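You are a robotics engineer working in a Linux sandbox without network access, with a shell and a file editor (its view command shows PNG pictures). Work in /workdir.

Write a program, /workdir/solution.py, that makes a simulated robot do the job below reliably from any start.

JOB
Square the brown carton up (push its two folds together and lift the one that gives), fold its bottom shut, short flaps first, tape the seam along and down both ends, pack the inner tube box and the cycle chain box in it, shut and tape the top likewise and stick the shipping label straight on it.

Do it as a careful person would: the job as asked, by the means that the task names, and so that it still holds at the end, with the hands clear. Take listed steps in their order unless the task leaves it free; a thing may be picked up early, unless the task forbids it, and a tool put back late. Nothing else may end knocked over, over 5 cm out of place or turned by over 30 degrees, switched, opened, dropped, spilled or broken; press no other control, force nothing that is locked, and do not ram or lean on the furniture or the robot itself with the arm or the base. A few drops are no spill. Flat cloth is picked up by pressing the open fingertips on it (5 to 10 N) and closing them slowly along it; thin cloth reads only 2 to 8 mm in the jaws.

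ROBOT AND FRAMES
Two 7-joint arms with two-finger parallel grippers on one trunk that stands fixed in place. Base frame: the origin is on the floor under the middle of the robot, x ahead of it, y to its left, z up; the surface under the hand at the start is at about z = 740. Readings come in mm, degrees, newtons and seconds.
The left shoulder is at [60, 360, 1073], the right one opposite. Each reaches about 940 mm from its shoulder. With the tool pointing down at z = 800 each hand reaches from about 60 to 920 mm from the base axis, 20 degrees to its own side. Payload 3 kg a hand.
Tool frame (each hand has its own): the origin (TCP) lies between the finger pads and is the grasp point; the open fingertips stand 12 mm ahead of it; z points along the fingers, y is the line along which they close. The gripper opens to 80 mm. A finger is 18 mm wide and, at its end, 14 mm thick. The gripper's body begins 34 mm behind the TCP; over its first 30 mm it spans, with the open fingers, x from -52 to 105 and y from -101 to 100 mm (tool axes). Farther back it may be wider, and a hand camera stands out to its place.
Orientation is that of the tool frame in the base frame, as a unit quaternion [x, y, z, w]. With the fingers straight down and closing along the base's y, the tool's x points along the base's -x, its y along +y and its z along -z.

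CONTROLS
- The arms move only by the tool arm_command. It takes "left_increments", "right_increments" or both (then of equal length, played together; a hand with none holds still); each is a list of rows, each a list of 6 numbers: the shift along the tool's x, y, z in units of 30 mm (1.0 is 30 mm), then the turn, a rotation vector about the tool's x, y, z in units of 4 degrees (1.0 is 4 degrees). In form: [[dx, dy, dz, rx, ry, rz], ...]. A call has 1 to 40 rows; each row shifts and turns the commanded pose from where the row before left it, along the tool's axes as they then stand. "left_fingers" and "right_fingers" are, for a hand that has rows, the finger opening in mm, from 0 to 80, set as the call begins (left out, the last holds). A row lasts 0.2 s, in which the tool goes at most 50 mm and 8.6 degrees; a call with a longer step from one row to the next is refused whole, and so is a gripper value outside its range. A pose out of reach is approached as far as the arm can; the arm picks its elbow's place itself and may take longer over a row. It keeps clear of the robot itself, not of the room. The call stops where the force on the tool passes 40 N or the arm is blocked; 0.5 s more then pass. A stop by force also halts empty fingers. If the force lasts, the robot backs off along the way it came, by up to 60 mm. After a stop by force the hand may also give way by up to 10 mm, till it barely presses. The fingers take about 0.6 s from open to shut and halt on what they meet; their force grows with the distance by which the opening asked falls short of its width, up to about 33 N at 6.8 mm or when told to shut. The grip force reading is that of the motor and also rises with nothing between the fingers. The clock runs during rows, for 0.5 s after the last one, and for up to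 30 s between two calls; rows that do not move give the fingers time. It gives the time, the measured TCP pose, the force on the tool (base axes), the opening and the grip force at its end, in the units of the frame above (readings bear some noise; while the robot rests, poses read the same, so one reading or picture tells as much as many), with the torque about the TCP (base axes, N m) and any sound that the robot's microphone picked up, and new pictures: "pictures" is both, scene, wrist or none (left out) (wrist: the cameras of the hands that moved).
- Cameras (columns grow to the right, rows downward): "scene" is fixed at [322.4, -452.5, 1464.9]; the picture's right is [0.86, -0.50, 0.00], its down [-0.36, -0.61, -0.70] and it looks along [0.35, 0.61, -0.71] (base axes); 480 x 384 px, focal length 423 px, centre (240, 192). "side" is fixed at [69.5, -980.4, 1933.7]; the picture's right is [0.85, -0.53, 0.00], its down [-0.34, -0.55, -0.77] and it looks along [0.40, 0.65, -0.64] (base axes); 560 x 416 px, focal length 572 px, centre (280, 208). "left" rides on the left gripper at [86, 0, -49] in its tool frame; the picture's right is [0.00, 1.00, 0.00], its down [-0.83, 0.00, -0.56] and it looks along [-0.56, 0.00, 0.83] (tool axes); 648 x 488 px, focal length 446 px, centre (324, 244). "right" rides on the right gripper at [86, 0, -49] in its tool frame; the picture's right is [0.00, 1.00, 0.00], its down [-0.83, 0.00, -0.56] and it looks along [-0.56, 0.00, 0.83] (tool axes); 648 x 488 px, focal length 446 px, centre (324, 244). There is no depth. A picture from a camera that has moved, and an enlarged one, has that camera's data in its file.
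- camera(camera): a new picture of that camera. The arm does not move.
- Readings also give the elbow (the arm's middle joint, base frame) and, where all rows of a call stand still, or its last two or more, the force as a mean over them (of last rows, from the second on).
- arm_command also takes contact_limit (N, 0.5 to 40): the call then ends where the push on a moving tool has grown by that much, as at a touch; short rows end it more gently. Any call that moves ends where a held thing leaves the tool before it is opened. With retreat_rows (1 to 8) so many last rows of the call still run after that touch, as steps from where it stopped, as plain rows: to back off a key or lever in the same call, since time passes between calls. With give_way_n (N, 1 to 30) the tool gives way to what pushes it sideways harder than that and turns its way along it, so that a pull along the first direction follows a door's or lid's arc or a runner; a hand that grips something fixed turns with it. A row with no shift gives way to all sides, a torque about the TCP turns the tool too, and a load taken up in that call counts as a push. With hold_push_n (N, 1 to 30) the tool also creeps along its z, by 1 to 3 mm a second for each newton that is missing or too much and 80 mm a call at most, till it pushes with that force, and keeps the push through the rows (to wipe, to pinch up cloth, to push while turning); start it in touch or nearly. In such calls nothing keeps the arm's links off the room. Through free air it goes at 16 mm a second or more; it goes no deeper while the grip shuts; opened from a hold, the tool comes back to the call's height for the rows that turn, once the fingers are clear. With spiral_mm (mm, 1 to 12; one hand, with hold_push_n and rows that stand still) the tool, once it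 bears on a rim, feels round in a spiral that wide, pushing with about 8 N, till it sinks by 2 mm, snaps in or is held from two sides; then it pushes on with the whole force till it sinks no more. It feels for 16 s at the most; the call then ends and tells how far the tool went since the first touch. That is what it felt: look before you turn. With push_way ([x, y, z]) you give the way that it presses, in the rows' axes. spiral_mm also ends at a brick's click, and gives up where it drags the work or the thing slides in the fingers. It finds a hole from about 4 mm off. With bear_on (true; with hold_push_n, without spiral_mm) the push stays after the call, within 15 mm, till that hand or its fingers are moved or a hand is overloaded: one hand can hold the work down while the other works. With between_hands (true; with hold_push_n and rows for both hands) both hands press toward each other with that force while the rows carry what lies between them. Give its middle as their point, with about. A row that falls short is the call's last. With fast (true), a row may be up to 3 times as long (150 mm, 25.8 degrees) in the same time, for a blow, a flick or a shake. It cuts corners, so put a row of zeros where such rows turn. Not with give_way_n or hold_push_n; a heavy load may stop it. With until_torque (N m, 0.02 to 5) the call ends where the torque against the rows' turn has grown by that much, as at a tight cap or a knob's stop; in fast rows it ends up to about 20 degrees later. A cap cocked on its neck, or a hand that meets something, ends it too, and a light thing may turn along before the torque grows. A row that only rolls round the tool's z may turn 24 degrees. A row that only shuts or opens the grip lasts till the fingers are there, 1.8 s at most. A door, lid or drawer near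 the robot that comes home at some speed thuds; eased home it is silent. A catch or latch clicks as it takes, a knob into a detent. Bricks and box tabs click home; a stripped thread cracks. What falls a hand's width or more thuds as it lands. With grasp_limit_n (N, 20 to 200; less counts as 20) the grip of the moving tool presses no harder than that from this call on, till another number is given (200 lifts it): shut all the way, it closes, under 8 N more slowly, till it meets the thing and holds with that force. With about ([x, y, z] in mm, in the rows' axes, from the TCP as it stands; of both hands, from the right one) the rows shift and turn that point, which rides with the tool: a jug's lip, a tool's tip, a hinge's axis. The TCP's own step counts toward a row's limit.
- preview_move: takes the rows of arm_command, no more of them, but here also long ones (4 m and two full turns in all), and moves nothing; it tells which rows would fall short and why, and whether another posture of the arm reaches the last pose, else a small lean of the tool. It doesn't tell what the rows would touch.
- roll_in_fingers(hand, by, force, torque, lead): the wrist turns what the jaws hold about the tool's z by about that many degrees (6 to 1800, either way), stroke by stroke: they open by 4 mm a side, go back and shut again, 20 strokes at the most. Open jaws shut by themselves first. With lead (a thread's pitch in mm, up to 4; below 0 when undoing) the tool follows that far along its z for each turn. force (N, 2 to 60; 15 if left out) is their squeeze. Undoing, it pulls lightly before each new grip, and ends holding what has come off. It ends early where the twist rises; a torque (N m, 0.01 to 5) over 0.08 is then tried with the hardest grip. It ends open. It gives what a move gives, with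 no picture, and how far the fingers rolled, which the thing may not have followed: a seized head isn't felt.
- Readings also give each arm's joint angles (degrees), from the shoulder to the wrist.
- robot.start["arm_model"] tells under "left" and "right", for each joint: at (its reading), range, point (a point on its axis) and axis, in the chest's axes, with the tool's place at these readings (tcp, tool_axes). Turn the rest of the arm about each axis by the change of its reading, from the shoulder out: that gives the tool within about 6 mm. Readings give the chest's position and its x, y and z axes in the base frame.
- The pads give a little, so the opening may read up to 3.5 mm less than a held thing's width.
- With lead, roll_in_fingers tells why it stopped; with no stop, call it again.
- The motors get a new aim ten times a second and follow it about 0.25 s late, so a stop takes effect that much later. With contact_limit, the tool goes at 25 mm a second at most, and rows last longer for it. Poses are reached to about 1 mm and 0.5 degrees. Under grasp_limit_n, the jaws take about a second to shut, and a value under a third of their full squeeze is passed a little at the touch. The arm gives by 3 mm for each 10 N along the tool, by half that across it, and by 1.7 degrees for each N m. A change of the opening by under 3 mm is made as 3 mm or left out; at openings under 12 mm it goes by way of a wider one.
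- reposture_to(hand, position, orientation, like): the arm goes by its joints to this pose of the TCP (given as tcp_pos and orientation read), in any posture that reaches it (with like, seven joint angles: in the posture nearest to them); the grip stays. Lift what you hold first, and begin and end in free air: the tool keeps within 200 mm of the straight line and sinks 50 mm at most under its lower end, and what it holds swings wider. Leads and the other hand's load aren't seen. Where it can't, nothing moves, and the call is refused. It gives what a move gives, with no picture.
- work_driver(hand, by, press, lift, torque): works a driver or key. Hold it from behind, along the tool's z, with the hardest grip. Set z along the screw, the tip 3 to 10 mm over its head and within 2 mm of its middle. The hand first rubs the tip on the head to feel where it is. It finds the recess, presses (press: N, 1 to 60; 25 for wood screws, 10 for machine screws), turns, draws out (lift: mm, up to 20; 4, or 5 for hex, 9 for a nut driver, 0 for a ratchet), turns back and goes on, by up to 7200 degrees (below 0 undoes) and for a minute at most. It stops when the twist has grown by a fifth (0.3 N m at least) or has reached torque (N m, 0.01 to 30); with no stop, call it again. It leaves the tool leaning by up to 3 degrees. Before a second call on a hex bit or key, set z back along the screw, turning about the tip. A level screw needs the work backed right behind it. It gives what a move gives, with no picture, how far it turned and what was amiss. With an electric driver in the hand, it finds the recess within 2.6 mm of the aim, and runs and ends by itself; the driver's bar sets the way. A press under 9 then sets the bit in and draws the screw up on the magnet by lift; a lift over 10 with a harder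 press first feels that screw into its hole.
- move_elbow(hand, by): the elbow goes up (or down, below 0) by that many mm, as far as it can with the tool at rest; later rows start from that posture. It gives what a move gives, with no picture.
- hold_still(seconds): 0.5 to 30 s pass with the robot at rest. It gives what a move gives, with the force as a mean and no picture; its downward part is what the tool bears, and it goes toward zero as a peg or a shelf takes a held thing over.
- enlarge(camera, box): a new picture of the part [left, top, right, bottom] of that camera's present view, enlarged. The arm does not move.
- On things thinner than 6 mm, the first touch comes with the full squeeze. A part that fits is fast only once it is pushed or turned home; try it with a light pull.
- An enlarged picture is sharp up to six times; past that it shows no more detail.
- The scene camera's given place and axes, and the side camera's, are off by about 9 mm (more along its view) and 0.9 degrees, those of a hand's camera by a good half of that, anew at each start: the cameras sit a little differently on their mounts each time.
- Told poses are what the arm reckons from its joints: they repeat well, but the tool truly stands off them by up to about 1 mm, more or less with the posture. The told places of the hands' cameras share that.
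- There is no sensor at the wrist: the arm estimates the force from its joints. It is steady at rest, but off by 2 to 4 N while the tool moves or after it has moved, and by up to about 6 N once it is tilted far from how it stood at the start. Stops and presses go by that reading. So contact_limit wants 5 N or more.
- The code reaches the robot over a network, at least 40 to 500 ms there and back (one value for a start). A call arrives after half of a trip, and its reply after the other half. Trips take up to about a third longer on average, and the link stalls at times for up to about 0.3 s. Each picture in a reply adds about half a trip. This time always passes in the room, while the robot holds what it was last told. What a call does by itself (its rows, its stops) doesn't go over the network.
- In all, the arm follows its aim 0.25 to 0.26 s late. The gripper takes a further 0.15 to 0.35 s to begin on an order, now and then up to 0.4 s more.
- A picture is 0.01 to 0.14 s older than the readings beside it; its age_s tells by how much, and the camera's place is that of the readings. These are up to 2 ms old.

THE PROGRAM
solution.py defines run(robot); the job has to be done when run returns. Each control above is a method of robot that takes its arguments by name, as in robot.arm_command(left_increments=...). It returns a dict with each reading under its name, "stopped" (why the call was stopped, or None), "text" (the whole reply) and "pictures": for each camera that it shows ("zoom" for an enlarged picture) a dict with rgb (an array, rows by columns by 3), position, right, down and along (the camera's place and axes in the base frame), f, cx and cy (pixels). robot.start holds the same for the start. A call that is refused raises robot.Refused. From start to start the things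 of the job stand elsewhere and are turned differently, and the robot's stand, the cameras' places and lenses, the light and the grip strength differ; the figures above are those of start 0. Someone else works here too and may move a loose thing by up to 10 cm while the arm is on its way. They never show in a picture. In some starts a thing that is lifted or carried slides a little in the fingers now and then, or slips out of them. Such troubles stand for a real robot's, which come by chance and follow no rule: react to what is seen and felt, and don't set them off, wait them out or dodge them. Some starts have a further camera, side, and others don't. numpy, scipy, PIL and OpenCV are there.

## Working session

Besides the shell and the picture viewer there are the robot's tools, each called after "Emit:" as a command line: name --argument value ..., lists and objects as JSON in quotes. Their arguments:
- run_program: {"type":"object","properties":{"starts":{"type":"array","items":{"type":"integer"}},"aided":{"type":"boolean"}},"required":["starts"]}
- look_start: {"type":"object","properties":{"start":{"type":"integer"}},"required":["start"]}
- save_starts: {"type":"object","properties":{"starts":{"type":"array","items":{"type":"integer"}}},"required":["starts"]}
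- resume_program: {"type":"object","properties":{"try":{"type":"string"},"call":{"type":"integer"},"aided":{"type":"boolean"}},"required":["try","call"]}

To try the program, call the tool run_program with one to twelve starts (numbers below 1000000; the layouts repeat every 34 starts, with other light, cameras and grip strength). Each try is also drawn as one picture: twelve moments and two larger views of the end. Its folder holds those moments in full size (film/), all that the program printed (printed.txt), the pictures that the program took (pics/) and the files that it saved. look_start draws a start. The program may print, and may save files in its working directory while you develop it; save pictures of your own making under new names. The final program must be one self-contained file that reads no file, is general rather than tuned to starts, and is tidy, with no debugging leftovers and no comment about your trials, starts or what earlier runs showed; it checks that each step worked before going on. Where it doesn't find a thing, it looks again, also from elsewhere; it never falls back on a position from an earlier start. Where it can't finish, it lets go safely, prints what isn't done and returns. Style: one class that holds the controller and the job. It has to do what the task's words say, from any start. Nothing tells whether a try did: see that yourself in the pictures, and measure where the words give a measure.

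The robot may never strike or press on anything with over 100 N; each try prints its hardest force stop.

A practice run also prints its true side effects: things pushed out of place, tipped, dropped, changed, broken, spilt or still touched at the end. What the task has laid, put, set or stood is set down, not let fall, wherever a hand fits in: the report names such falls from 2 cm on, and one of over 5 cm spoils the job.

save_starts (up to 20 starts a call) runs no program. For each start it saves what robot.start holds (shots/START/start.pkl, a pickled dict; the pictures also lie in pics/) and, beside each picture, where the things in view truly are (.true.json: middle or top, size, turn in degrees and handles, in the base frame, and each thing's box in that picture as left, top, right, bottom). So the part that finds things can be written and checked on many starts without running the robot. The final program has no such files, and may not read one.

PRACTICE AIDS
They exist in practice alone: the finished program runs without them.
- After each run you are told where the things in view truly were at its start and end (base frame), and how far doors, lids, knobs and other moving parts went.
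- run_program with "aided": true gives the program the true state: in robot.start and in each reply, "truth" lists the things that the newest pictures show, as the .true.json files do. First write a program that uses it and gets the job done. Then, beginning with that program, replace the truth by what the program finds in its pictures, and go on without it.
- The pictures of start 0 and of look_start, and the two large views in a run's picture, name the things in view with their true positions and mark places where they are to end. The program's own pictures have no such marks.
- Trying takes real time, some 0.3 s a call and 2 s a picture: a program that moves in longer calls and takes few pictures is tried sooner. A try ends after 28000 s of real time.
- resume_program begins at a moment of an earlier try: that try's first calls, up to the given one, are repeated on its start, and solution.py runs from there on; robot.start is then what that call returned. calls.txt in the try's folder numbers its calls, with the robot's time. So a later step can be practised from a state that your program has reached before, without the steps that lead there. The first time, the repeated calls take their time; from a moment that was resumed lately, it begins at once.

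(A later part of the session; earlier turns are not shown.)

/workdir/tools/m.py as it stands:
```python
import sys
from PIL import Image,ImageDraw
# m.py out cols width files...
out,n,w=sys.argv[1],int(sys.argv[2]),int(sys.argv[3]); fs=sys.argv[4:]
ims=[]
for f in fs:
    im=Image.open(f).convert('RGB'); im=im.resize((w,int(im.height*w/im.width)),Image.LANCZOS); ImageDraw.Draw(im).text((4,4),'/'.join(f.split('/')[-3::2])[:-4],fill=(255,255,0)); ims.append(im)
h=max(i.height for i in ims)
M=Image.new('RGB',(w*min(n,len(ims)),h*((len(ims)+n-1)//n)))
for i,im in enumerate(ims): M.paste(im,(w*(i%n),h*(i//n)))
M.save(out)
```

View /workdir/v/b.png

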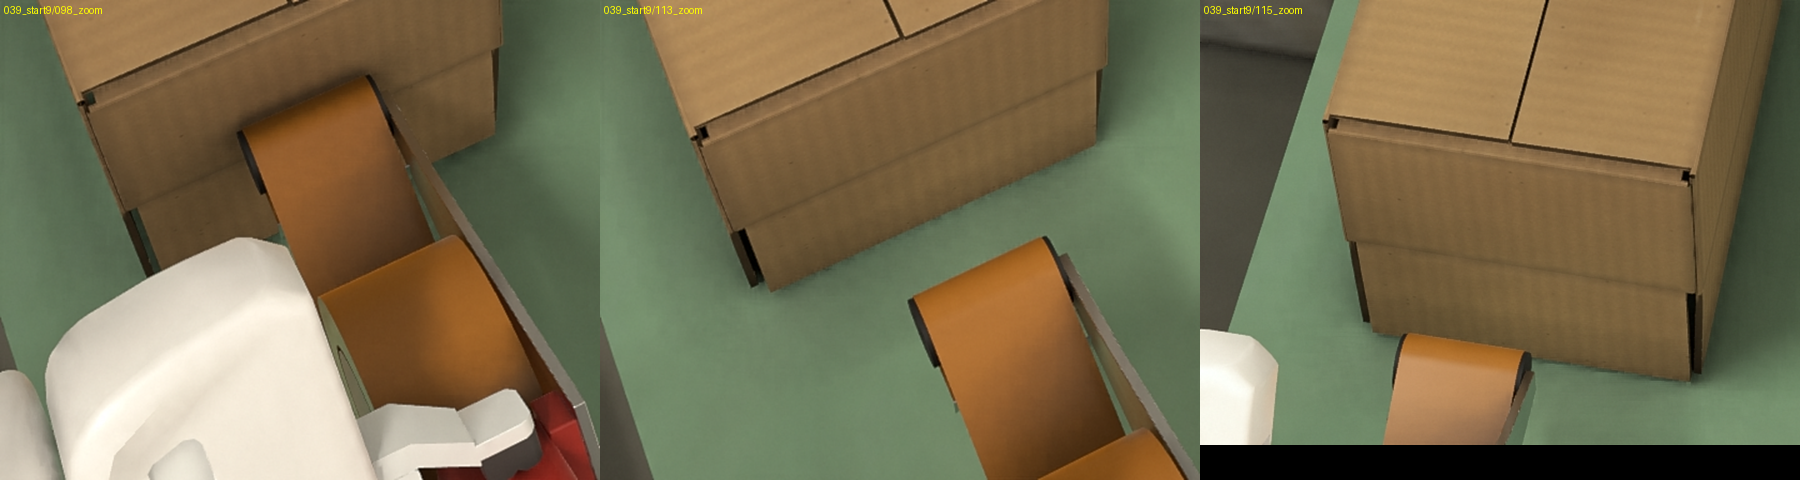

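```bash
cd /workdir; ls; ls runs | tail -20
```

```text
exp.py
kin.py
lib0.py
pics
runs
shots
solution.py
start0
tools
v
020_start9
021_start9
022_start9
023_start9
024_start9
025_start9
026_start9
027_start9
028_start9
029_start9
030_start9
031_start9
032_start9
033_start9
034_start9
035_start9
036_start9
037_start9
038_start9
039_start9
```

```bash
cd /workdir; cat lib0.py; echo ------; cat exp.py; echo -----; cat kin.py
```

```text
import numpy as np, cv2, pickle
from scipy.spatial.transform import Rotation as Rot
from PIL import Image
np.set_printoptions(precision=1, suppress=True, linewidth=160)
def A(*a): return np.array(a if len(a)>1 else a[0],float)
def unit(v): v=A(v); return v/np.linalg.norm(v)
def frame(z,y=None,x=None):
    z=unit(z)
    if y is not None:
        y=unit(A(y)-z*(z@A(y))); x=np.cross(y,z)
    else:
        x=unit(A(x)-z*(z@A(x))); y=np.cross(z,x)
    return np.column_stack([x,y,z])
def rot(ax,deg): return Rot.from_rotvec(unit(ax)*np.radians(deg)).as_matrix()
class B:
    def __init__(s,robot):
        s.r=robot; s.last=robot.start; s.n=0; s.cmd={h:s.pose(h) for h in ('left','right')}; s.quiet=False; s.abort=True
    def pose(s,h):
        return A(s.last[h+'_tcp_pos']),Rot.from_quat(s.last[h+'_orientation']).as_matrix()
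    def rows(s,h,way,step=40,turn=7):
        p,R=s.cmd[h]; out=[]
        for q,Q in way:
            q=A(q); Q=R if Q is None else Q
            w=Rot.from_matrix(R.T@Q).as_rotvec()
            n=max(1,int(np.ceil(max(np.linalg.norm(q-p)/step,np.degrees(np.linalg.norm(w))/turn))))
            for i in range(n):
                Ri=R@Rot.from_rotvec(w*i/n).as_matrix()
                out.append(list(Ri.T@(q-p)/n/30)+list(np.degrees(w)/n/4))
            p,R=q,Q
        s.cmd[h]=(p,R)
        return [[float(x) for x in r] for r in out]
    def go(s,left=None,right=None,step=40,turn=7,**kw):
        rows={h:s.rows(h,w,step,turn) for h,w in (('left',left),('right',right)) if w is not None}
        n=max(map(len,rows.values()))
        for h in rows: rows[h]+=[[0]*6]*(n-len(rows[h]))
        for i in range(0,n,40):
            s.last=s.r.arm_command(**{h+'_increments':rows[h][i:i+40] for h in rows},**kw)
            if s.last['stopped']:
                print('STOP',s.last['stopped'][:90]); s.cmd={h:s.pose(h) for h in ('left','right')}
                if not kw.get('contact_limit') and s.abort: s.show(); s.pic('side'); s.st(); raise SystemExit
                break
        for h in rows:
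            e=np.linalg.norm(s.pose(h)[0]-s.cmd[h][0])
            if e>14 and 'hold_push_n' not in kw: print('OFF',h,round(e),'|',' '.join(l for l in s.last['text'].split('\n') if ':' not in l[:24] or 'short' in l)[:300])
        if not s.quiet: s.show(rows)
        return s.last
    def show(s,hs=('left','right')):
        print('t%.1f'%s.last['clock'],*['%s %s F%s o%.0f'%(h[0].upper(),A(s.last[h+'_tcp_pos']),np.round(s.last[h+'_contact_force']).astype(int),s.last[h+'_opening']) for h in ('left','right')])
    def look(s,h,eye,at,up=(0,0,1)):
        al=unit(A(at)-A(eye)); right=unit(np.cross(al,A(up))); down=np.cross(al,right)
        C=np.column_stack([right,down,al]); T=np.column_stack([[0,1,0],[-.8278,0,-.5611],[-.5611,0,.8278]])
        R=C@T.T
        return A(eye)-R@A(86,0,-49),R
    def T(s):
        return {t['name'].replace('brown carton ','').replace('brown carton','carton'):t for t in s.last.get('truth',[])}
    def st(s):
        T=s.T(); c=T.get('carton',{})
        print('    C',c.get('centre'),c.get('yaw'),c.get('tilt'),' '.join('%s=%.0f'%(''.join(w[0] if w not in('back',) else 'K' for w in n.split()),t['now']) for n,t in sorted(T.items()) if 'now' in t))
def tilt(d,th,cam=1):
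    "fingers lean th degrees from straight down toward horizontal direction d; cam=+1: camera on the upper side"
    d=unit(d); z=d*np.sin(np.radians(th))-A(0,0,1)*np.cos(np.radians(th))
    x=d*np.cos(np.radians(th))+A(0,0,1)*np.sin(np.radians(th))
    return frame(z,x=x*cam)

def _pic(s,cam):
    r=s.r.camera(camera=cam)
    if 'truth' in r: s.last=dict(s.last,truth=r['truth'])
    return r['pictures'][cam]
B.pic=_pic
X_,Y_,Z_=np.eye(3)
def gunpose(roller,beta,s=-X_,grip=(-179,-33,0)):
    "tool pose with the roller centre at roller, travel s, handle tilted back by beta"
    h=-s*np.sin(np.radians(beta))+Z_*np.cos(np.radians(beta))
    R=frame(np.cross(s,Z_),x=h)
    return A(roller)-R@A(grip),R
def flap_tcp(H,d,th,r,R,half=14):
    "TCP so that closed fingertips (tool R) touch the outer face of a flap hinged at H, folding toward d, at angle th, radius r"
    t=np.radians(th); e=d*np.sin(t)+Z_*np.cos(t); n=d*np.cos(t)-Z_*np.sin(t)
    nl=R.T@n; sup=(half-4)*abs(nl[1])+5*abs(nl[0])+8*nl[2]+4
    return H+r*e-(2+sup)*n
def _box(s):
    T=s.T(); f,k,l,r=[A(T[n+' bottom flap']['pivot']) for n in ('front','back','left','right')]
    return f,k,l,r
B.hinges=_box

def sind(a): return np.sin(np.radians(a))
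def cosd(a): return np.cos(np.radians(a))
def _grip(s,h,w,n=5): s.go(**{h:[s.cmd[h]]*n,h+'_fingers':w})
B.grip=_grip
def square(b):
    c=b.T()['carton']; u=rot(Z_,c['yaw'])@X_; Bp=A(c['centre'])-u*110; Bp[2]=754.5; Ap=Bp+u*370.3
    RL=frame(-Z_,x=-u); RR=frame(-Z_,x=u)
    L0=Bp-u*9.5; R0=Ap+u*9.5
    b.go(left=[(L0-u*8+Z_*120,RL),(L0-u*8+Z_*25,RL)],right=[(R0+u*8+Z_*120,RR),(R0+u*8+Z_*25,RR)],left_fingers=40,right_fingers=40)
    b.go(left=[(L0-u*8,RL),(L0+u*11,RL)],right=[(R0+u*8,RR),(R0-u*11,RR)],step=6); b.show()
    def poses(ph):
        sq=np.interp(ph,[8,20,35,50,70],[11,6,2,1,3]); ps=min(ph,98); ta=ph-ps; sn,cs=sind(ps),cosd(ps); up=np.interp(ph,[50,70],[0,3])*Z_
        fold=Bp+u*(370-150*cs-220*cosd(ta))+Z_*220*sind(ta)
        Q=rot(np.cross(Z_,u),-max(0,ps-80))@RL
        if ph<=51: L=fold-u*(9.5-sq)
        else: L=fold+u*(70*cs+sq)+Z_*(70*(sn-sind(51))+45)-Q@A(-52,0,-45)
        return (L+up,Q),(R0+u*(2*sn-sq)+Z_*(146*sn)+up,RR)
    for phs in ((3,6,9,12,16,20),(25,30,35,40,45,50),(55,60,65,70,75),(80,85,90,95,100),(105,110,115,120),(125,130,135)):
        w=[poses(a) for a in phs]; b.go(left=[x[0] for x in w],right=[x[1] for x in w],step=8); b.show(); b.st()
    b.last=b.r.hold_still(seconds=5); b.pic('side')
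    for phs in ((130,125,120,115,110),(105,100,95,90,85)):
        w=[poses(a) for a in phs]; b.go(left=[x[0] for x in w],right=[x[1] for x in w],step=8); b.show(); b.st()
    l,r=w[-1][0][0],w[-1][1][0]
    b.go(left=[(l-u*40+Z_*20,RL),(l-u*60+Z_*200,RL)],right=[(r+u*60,RR),(r+u*80+Z_*100,RR)],step=15)
    b.pic('side'); b.st()
def run(robot):
    try: main(robot)
    except SystemExit: print('aborted')
def box(b,inv=True):
    "centre, long axis (fold B->A), across, shear of the standing carton, from the truth"
    for cam in (None,'side','scene','left','right'):
        if cam: b.pic(cam)
        T=b.T(); sh=[T[n]['now'] if n!='back wall' else 180-T[n]['now'] for n in ('left wall','right wall','back wall') if n in T]
        if 'carton' in T and sh: break
    c=T['carton']; u=rot(Z_,c['yaw'])@X_; w=np.cross(Z_,u)*(1 if inv else -1)
    return A(c['centre'])+76.5*(cosd(sh[0])*u+sind(sh[0])*w),u,w,sh[0]
def pinchroll(c,e,f,a,t=70,r=61,back=0):
    "left hand on the end of the long flap on side f, folded by a"
    rad=Z_*cosd(a)-f*sind(a); z=-e*sind(t)-rad*cosd(t); R=frame(z,x=-e*cosd(t)+rad*sind(t))
    return (c+f*77+e*97+rad*r-z*back-Z_*min(2,a/5),R)
def gun2(roller,beta,s,tau=0,cam=-1,gx=-38):
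    "tool pose for the roller centre at roller; grasp tilted tau toward the handle end; cam=-1 camera to the handle end"
    Xg=s*sind(beta)-Z_*cosd(beta); Yg=-(s*cosd(beta)+Z_*sind(beta)); Zg=np.cross(Xg,Yg)
    return A(roller)+Xg*(gx-141)+Yg*33,frame(-Zg*cosd(tau)+Xg*sind(tau),x=cam*Xg)
def posture(b,h,way,planes):
    arm=Arm(b.r.start if 'arm_model' in b.r.start else ARM,h); sc,Q,info=follow(arm,way,planes,n=200); print('posture',sc[0],info[0],Q[0,0])
    b.last=b.r.reposture_to(hand=h,position=list(map(float,way[0][0])),orientation=list(map(float,Rot.from_matrix(way[0][1]).as_quat())),like=list(map(float,Q[0,0])))
    b.cmd[h]=b.pose(h); print(b.last['stopped'],b.last[h+'_joint angles'])
def longflaps(b,c,e,f):
    RH=frame(-Z_,x=-f); g=c-f*47
    b.go(right=[(g+Z_*130,RH),(g+Z_*60,RH)],left=[pinchroll(c,e,f,0,back=80),pinchroll(c,e,f,0,back=40)],left_fingers=40,right_fingers=80)
    b.go(right=[(g-Z_*3,RH)],left=[pinchroll(c,e,f,0)],step=8); b.grip('left',0)
    b.go(left=[pinchroll(c,e,f,a) for a in np.linspace(0,40,11)],step=6)
    b.go(right=[(g+Z_*120,RH),(g+Z_*160-e*150-f*60,RH)],step=20)
    RR=tilt(e,60,1); rt=lambda a,r=45,al=88:(c-e*al+f*(77-r*sind(a))+Z_*(r*cosd(a)+2)-RR@A(-7,0,11),RR)
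    b.go(left=[pinchroll(c,e,f,a) for a in np.linspace(40,68,8)],step=6)
    b.go(right=[(rt(68)[0]+Z_*80-e*30,RR),(rt(68)[0]+Z_*25,RR)],right_fingers=0)
    b.go(right=[(rt(68)[0]+Z_*4,RR)],step=6)
    b.grip('left',10,3); b.go(left=[pinchroll(c,e,f,68,back=50)],step=12)
    b.go(right=[rt(80),rt(90),(rt(90)[0]-Z_*6,RR)],left=[pinchroll(c,e,-f,0,back=60),pinchroll(c,e,-f,0,back=40)],left_fingers=40)
    b.go(left=[pinchroll(c,e,-f,0)],step=8); b.grip('left',0)
    b.go(left=[pinchroll(c,e,-f,a) for a in np.linspace(0,68,18)],step=6); b.st()
    b.last=b.r.hold_still(seconds=4)
    b.go(left=[pinchroll(c,e,-f,a) for a in np.linspace(68,40,8)],step=6); b.grip('left',20,3)
    b.go(left=[pinchroll(c,e,-f,40,back=60)],step=12)
    RL=tilt(-e,55,1); tip=lambda h,al=88,s=0:(c+e*al+Z_*h-f*s-RL@A(-7,0,11),RL)
    b.go(left=[tip(100,130,10),tip(70,88,10)],left_fingers=70)
    b.go(left=[tip(h,88,s) for h,s in ((45,10),(25,5),(8,0),(-3,0))],step=6); b.show(); b.st()
    b.go(right=[(rt(90)[0]+Z_*100-e*40,RR)],step=20)
ARM={'arm_model': {'left': {'at': [-4.02, -54.14, -14.47, 159.92, -12.24, 73.71, -9.15], 'range': [[-164.0, 164.0], [-99.0, 99.0], [-164.0, 164.0], [6.0, 174.0], [-164.0, 164.0], [-33.0, 179.0], [-209.0, 119.0]], 'point': [[60.0, 360.0, 0.0], [60.0, 360.0, 0.0], [-195.5, 342.1, 185.1], [-150.2, 365.9, 249.9], [233.2, 445.3, 219.4], [233.2, 445.3, 219.4], [320.1, 459.3, 112.4]], 'axis': [[0.0, 0.0, -1.0], [-0.07, 0.9975, 0.0], [0.8085, 0.0568, -0.5858], [-0.2138, 0.9557, -0.2025], [-0.9476, -0.1525, 0.2807], [-0.1586, 0.9873, 0.001], [0.0004, -0.0009, 1.0]], 'slides': [False, False, False, False, False, False, False], 'tcp': [320.0, 459.4, 12.4], 'tool_axes': [[-1.0, 0.0005, 0.0004], [0.0005, 1.0, 0.0009], [-0.0004, 0.0009, -1.0]]}, 'right': {'at': [45.5, -0.96, 4.72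, 119.67, 0.05, 61.3, 50.15], 'range': [[-164.0, 164.0], [-99.0, 99.0], [-164.0, 164.0], [6.0, 174.0], [-164.0, 164.0], [-33.0, 179.0], [-209.0, 119.0]], 'point': [[60.0, -360.0, 0.0], [60.0, -360.0, 0.0], [56.3, -363.8, 316.0], [109.1, -300.4, 317.3], [350.1, -11.2, 205.3], [350.1, -11.2, 205.3], [406.5, 56.3, 98.2]], 'axis': [[0.0, 0.0, 1.0], [-0.7132, 0.7009, 0.0], [-0.0118, -0.012, 0.9999], [-0.7684, 0.6399, -0.0014], [0.5618, 0.6736, -0.4803], [-0.7682, 0.6402, -0.0007], [0.0005, -0.0005, -1.0]], 'slides': [False, False, False, False, False, False, False], 'tcp': [406.5, 56.3, -1.8], 'tool_axes': [[-1.0, -0.0007, -0.0005], [-0.0007, 1.0, -0.0005], [0.0005, -0.0005, -1.0]]}}, 'chest position': [0.1, -0.1, 1073.2]}
------
def zoom(b,cam,p,half=60):
    P=b.pic(cam); d=A(p)-A(P['position']); z=d@A(P['along']); u=P['cx']+P['f']*(d@A(P['right']))/z; v=P['cy']+P['f']*(d@A(P['down']))/z
    b.r.enlarge(camera=cam,box=[int(u-half),int(v-half*.8),int(u+half),int(v+half*.8)])
def main(robot):
    b=B(robot); b.quiet=True; b.abort=False
    c=A(525,89,909); e=Y_
    P=lambda al,h,be:gunpose(c+e*al+Z_*h,be,s=e)
    b.cmd['right']=P(-117,-48,50)
    zoom(b,'scene',(523,-50,860))
    for al in (-124,-130,-136,-145,-160,-190):
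        b.go(right=[P(al,-48,50)],step=4); b.last=robot.hold_still(seconds=.5); b.show()
    zoom(b,'scene',(523,-50,860)); zoom(b,'side',(523,-50,860),45); print(b.T().get('red tape gun')); b.st()
-----
import numpy as np
from scipy.spatial.transform import Rotation as Rot
def cross(a,b):
    return np.stack([a[...,1]*b[...,2]-a[...,2]*b[...,1],a[...,2]*b[...,0]-a[...,0]*b[...,2],a[...,0]*b[...,1]-a[...,1]*b[...,0]],-1)
class Arm:
    HAND=np.array([[0,0,-245,50],[0,0,-190,50],[0,0,-135,46],[0,72,-68,36],[0,-72,-68,36],[0,0,-70,38],[92,0,-63,27],[-38,0,-64,22]],float)
    def __init__(s,start,h):
        m=start['arm_model'][h]; c=np.array(start['chest position'])
        s.at=np.array(m['at']); s.lo,s.hi=np.array(m['range']).T; s.P=np.array(m['point'])+c; W=np.array(m['axis']); s.W=W/np.linalg.norm(W,axis=1)[:,None]
        s.K=np.array([np.cross(np.eye(3),w) for w in s.W]); s.K2=s.K@s.K
        s.tcp=np.array(m['tcp'])+c; s.R=Rot.from_matrix(np.array(m['tool_axes']).T).as_matrix()
    def fk(s,q):
        a=np.radians(np.atleast_2d(q)-s.at)[...,None,None]; Rs=np.eye(3)+np.sin(a)*s.K+(1-np.cos(a))*s.K2
        n=len(a); P=np.empty((n,7,3)); W=np.empty((n,7,3)); P[:,0]=s.P[0]; W[:,0]=s.W[0]; R=Rs[:,0]
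        for j in range(1,7):
            P[:,j]=P[:,j-1]+R@(s.P[j]-s.P[j-1]); W[:,j]=R@s.W[j]; R=R@Rs[:,j]
        return P[:,6]+R@(s.tcp-s.P[6]),R@s.R,P,W
    def ik(s,p,R,q,it):
        for i in range(it+1):
            t,Rt,P,W=s.fk(q)
            E=R@Rt.transpose(0,2,1); v=np.stack([E[:,2,1]-E[:,1,2],E[:,0,2]-E[:,2,0],E[:,1,0]-E[:,0,1]],1)/2
            sn=np.linalg.norm(v,axis=1); v*=(np.arctan2(sn,(np.trace(E,axis1=1,axis2=2)-1)/2)/sn.clip(1e-9))[:,None]
            e=np.concatenate([(p-t)/300,v],1)
            if i==it: return q,np.linalg.norm(e,axis=1)*300
            J=np.concatenate([cross(W,t[:,None]-P)/300,W],2)
            d=(J@np.linalg.solve(J.transpose(0,2,1)@J+(1e-3 if it<5 else 4e-3)*np.eye(6),e[...,None]))[...,0]
            d*=np.minimum(1,.5/np.abs(d).max(1).clip(1e-9))[:,None]
            q=np.clip(q+np.degrees(d),s.lo,s.hi)
    def seeds(s,n,rs=np.random.RandomState(1)):
        q=s.lo+(s.hi-s.lo)*(.5+.8*(np.random.RandomState(1).rand(n,7)-.5)); q[:,1]=np.abs(q[:,1])*.7-10; q[:,3]=120; q[:,0]*=.6; q[:,2]*=.6; q[:,5]=q[:,5]*.6+10
        return q
    def balls(s,q):
        t,R,P,W=s.fk(q); w=P[:,5]; f=P[:,3]+((w-P[:,3])-W[:,4]*((w-P[:,3])*W[:,4]).sum(1)[:,None])
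        m=(f*.35+w*.65)
        arm=[P[:,1],P[:,1]*.55+P[:,2]*.45,P[:,2]*.8+P[:,1]*.2,P[:,3]+50*W[:,3],P[:,3]-50*W[:,3],f*.72+w*.28,f*.5+w*.5,m+60*W[:,5],m-60*W[:,5],w+72*W[:,5],w-72*W[:,5],w]
        hand=t[:,None]+s.HAND[:,:3]@R.transpose(0,2,1)
        return np.concatenate([np.stack(arm,1),hand],1),np.r_[90,65,62,64,64,60,58,42,42,54,54,55,s.HAND[:,3]]
def dense(way,step=40,turn=8):
    out=[way[0]]
    for (p,R),(q,Q) in zip(way,way[1:]):
        w=Rot.from_matrix(R.T@Q).as_rotvec(); n=max(1,int(np.ceil(max(np.linalg.norm(q-p)/step,np.degrees(np.linalg.norm(w))/turn))))
        out+=[(p+(q-p)*i/n,R@Rot.from_rotvec(w*i/n).as_matrix()) for i in range(1,n+1)]
    return out
def follow(arm,way,planes,n=96,q0=None,other=None):
    "min-norm paths from many postures; returns score, joint paths"
    way=dense(way)
    if q0 is None:
        q,e=arm.ik(*way[0],arm.seeds(n),30); q=q[e<2]
        if not len(q): return np.array([-99.]),np.zeros((1,len(way),7)),np.zeros((1,4))
    else: q=np.atleast_2d(q0)
    Q=[];err=0
    for p,R in way:
        q,e=arm.ik(p,R,q,3); Q.append(q); err=np.maximum(err,e)
    Q=np.stack(Q,1); lim=np.minimum(Q-arm.lo,arm.hi-Q); lim[...,3]=np.minimum(lim[...,3],Q[...,3]-35); lim=lim.min((1,2))
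    jump=np.abs(np.diff(Q,axis=1)).max((1,2)) if len(way)>1 else 0*lim
    B,r=arm.balls(Q.reshape(-1,7)); B=B.reshape(len(Q),len(way),-1,3)
    clr=np.min([((B@pl[:3]-pl[3]-r)[...,1:nb]).min((1,2)) for pl,nb in planes],0)
    if other is not None:
        clr=np.minimum(clr,(np.linalg.norm(B[:,:,:,None]-other[0],axis=-1)-r[:,None]-other[1]).min((1,2,3)))
    sc=np.minimum.reduce([lim,clr/3,30-jump])-np.maximum(0,err-2)*5
    o=np.argsort(-sc)
    return sc[o],Q[o],np.stack([lim,clr,jump,err],1)[o]
```

```bash
cd /workdir; cat shots/9/pics/000_scene.true.json | head -150; ls shots/9/pics; cat runs/039_start9/printed.txt | tail -30; ls runs/039_start9 runs/039_start9/pics; ls v
```

```text
{"time_s": 0.0, "things": [{"name": "brown carton", "centre": [578.0, 195.0, 742.0], "size": [220.0, 91.0, 4.0], "yaw": -90.0, "tilt": 0, "foot_top_z": [740.0, 743.0]}, {"name": "inner tube box", "centre": [561.0, 505.0, 764.0], "size": [115.0, 52.0, 48.0], "yaw": -116.0, "tilt": 0, "foot_top_z": [740.0, 788.0], "box": [136, 116, 164, 159]}, {"name": "brown carton inside", "top": [538.0, 195.0, 818.0], "size": [208.0, 138.0], "yaw": -90.0}, {"name": "cycle chain box", "centre": [463.0, 425.0, 756.0], "size": [100.0, 54.0, 32.0], "yaw": -95.0, "tilt": 0, "foot_top_z": [740.0, 772.0], "box": [111, 151, 140, 189]}, {"name": "shipping label", "centre": [683.0, 435.0, 815.0], "size": [76.0, 114.0, 0.0], "yaw": -90.0, "tilt": 0, "foot_top_z": [814.0, 816.0], "box": [175, 111, 226, 143]}, {"name": "brown carton back bottom flap", "centre": [494.0, 45.0, 751.0], "handles": [[464.0, 10.0, 751.0]], "moves": "turns", "axis": [0.0, -1.0, 0.0], "pivot": [532.0, 45.0, 751.0], "now": 0.0, "shut_open": [90.0, 0.0], "box": [156, 247, 226, 351]}, {"name": "brown carton back wall", "centre": [578.0, 45.0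, 751.0], "moves": "turns", "axis": [-1.0, 0.0, 0.0], "pivot": [578.0, -65.0, 749.0], "now": 178.0, "shut_open": [90.0, 0.0], "box": [187, 231, 268, 335]}, {"name": "brown carton front bottom flap", "centre": [494.0, 195.0, 742.0], "handles": [[464.0, 231.0, 742.0]], "moves": "turns", "axis": [0.0, 1.0, 0.0], "pivot": [532.0, 195.0, 742.0], "now": 0.0, "shut_open": [90.0, 0.0], "box": [137, 211, 187, 271]}, {"name": "brown carton left bottom flap", "centre": [498.0, 230.0, 748.0], "handles": [[468.0, 206.0, 749.0]], "moves": "turns", "axis": [0.0, -1.0, 0.03], "pivot": [536.0, 230.0, 748.0], "now": 0.0, "shut_open": [90.0, 0.0], "box": [138, 199, 188, 258]}, {"name": "brown carton left wall", "centre": [578.0, 230.0, 748.0], "moves": "turns", "axis": [-1.0, 0.0, 0.0], "pivot": [578.0, 155.0, 749.0], "now": 2.0, "shut_open": [90.0, 0.0], "box": [167, 186, 222, 245]}, {"name": "brown carton back top flap", "centre": [662.0, 45.0, 751.0], "handles": [[692.0, 45.0, 751.0]], "moves": "turns", "axis": [0.0, 1.0, 0.0], "pivot": [624.0, 45.0, 751.0], "now": 0.0, "shut_open": [90.0, 0.0], "box": [225, 220, 299, 314]}, {"name": "brown carton front top flap", "centre": [662.0, 195.0, 742.0], "handles": [[692.0, 195.0, 742.0]], "moves": "turns", "axis": [0.0, -1.0, 0.0], "pivot": [624.0, 195.0, 742.0], "now": 0.0, "shut_open": [90.0, 0.0], "box": [224, 178, 253, 232]}, {"name": "red tape gun", "centre": [602.0, -183.0, 769.0], "size": [307.0, 125.0, 58.0], "yaw": 5.0, "tilt": 0, "foot_top_z": [740.0, 798.0], "handles": [[510.0, -208.0, 769.0]], "box": [262, 326, 375, 384]}, {"name": "brown carton left top flap", "centre": [658.0, 230.0, 748.0], "handles": [[688.0, 230.0, 748.0]], "moves": "turns", "axis": [0.0, 1.0, -0.03], "pivot": [620.0, 230.0, 748.0], "now": 0.0, "shut_open": [90.0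, 0.0], "box": [199, 177, 251, 231]}]}000_left.json
000_left.png
000_left.true.json
000_right.json
000_right.png
000_right.true.json
000_scene.json
000_scene.png
000_scene.true.json
000_side.json
000_side.png
000_side.true.json
t186.2 L [523.8 180.8 922.9] F[ 0  0 22] o70 R [ 521.7 -193.2  950.1] F[-2 -2 -9] o22
t188.7 L [523.8 180.7 922.7] F[ 0  0 21] o70 R [ 521.6 -197.7  950. ] F[-1  3 -8] o22
t191.3 L [523.8 180.7 922.7] F[ 0  0 21] o70 R [ 521.6 -204.4  950.2] F[-3  4 -7] o22
t194.1 L [523.8 180.7 922.7] F[ 0 -1 21] o70 R [ 521.7 -213.5  950.1] F[ -1   4 -10] o22
t197.1 L [523.7 180.7 922.7] F[ 0  0 21] o70 R [ 521.7 -227.8  950.2] F[-2  4 -8] o22
t200.9 L [523.8 180.7 922.7] F[ 0  0 21] o70 R [ 521.5 -258.   950.8] F[ -1   3 -10] o22
{'name': 'red tape gun', 'centre': [522.0, -239.0, 911.0], 'size': [307.0, 125.0, 58.0], 'yaw': 90.0, 'tilt': 90, 'foot_top_z': [765.0, 1058.0], 'handles': [[522.0, -299.0, 985.0]]}
    C [448.0, 89.0, 861.0] -90.0 90 Kbf=90 Ktf=2 Kw=90 fbf=90 ftf=-0 lbf=90 ltf=0 lw=90 rbf=90 rw=90
runs/039_start9:
calls.txt
film
film.png
pics
printed.txt
solution.py

runs/039_start9/pics:
097_scene.json
097_scene.png
098_zoom.json
098_zoom.png
112_scene.json
112_scene.png
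113_zoom.json
113_zoom.png
114_side.json
114_side.png
115_zoom.json
115_zoom.png
a.png
b.png
lay.png
m1.png
m2.png
```

```bash
cd /workdir; for d in runs/00* runs/01[0-4]*; do echo $d $(ls $d/pics 2>/dev/null | grep png | tr '\n' ' '); done
```

```text
runs/003_start0 000_left.png 000_right.png 000_scene.png 000_side.png 001_right.png 002_zoom.png 003_right.png 004_right.png 006_left.png 006_scene.png
runs/004_start0 000_left.png 000_right.png 000_scene.png 000_side.png 002_zoom.png 003_zoom.png 004_zoom.png 005_zoom.png 008_right.png 009_zoom.png 012_right.png 016_right.png
runs/005_start0 000_left.png 000_right.png 000_scene.png 000_side.png 003_left.png 004_zoom.png 007_left.png 008_zoom.png 011_left.png 012_zoom.png
runs/006_start0 000_left.png 000_right.png 000_scene.png 000_side.png 005_left.png 006_zoom.png 008_left.png 009_zoom.png 012_left.png 013_zoom.png
runs/007_start0 000_left.png 000_right.png 000_scene.png 000_side.png 004_right.png 005_zoom.png 007_right.png 008_zoom.png 011_right.png 012_zoom.png
runs/008_start0 000_left.png 000_right.png 000_scene.png 000_side.png 001_scene.png 002_left.png 002_right.png 002_scene.png 012_side.png
runs/009_start9 000_left.png 000_right.png 000_scene.png 000_side.png 001_scene.png 012_side.png
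runs/010_start9 016_scene.png 023_scene.png 026_side.png
runs/011_start9 035_side.png 051_side.png
runs/012_start0 000_left.png 000_right.png 000_scene.png 000_side.png 007_side.png 011_right.png 012_left.png 018_left.png 024_left.png
runs/013_start0 025_left.png 041_side.png 042_zoom.png 045_left.png 046_zoom.png
runs/014_start9 036_side.png 043_side.png 047_side.png
```

```bash
cd /workdir; python3 tools/m.py v/a.png 3 640 runs/004_start0/pics/00[2345]_zoom.png runs/004_start0/pics/009_zoom.png runs/004_start0/pics/012_right.png runs/007_start0/pics/005_zoom.png runs/007_start0/pics/008_zoom.png runs/007_start0/pics/012_zoom.png
```

```text
(no output)
```

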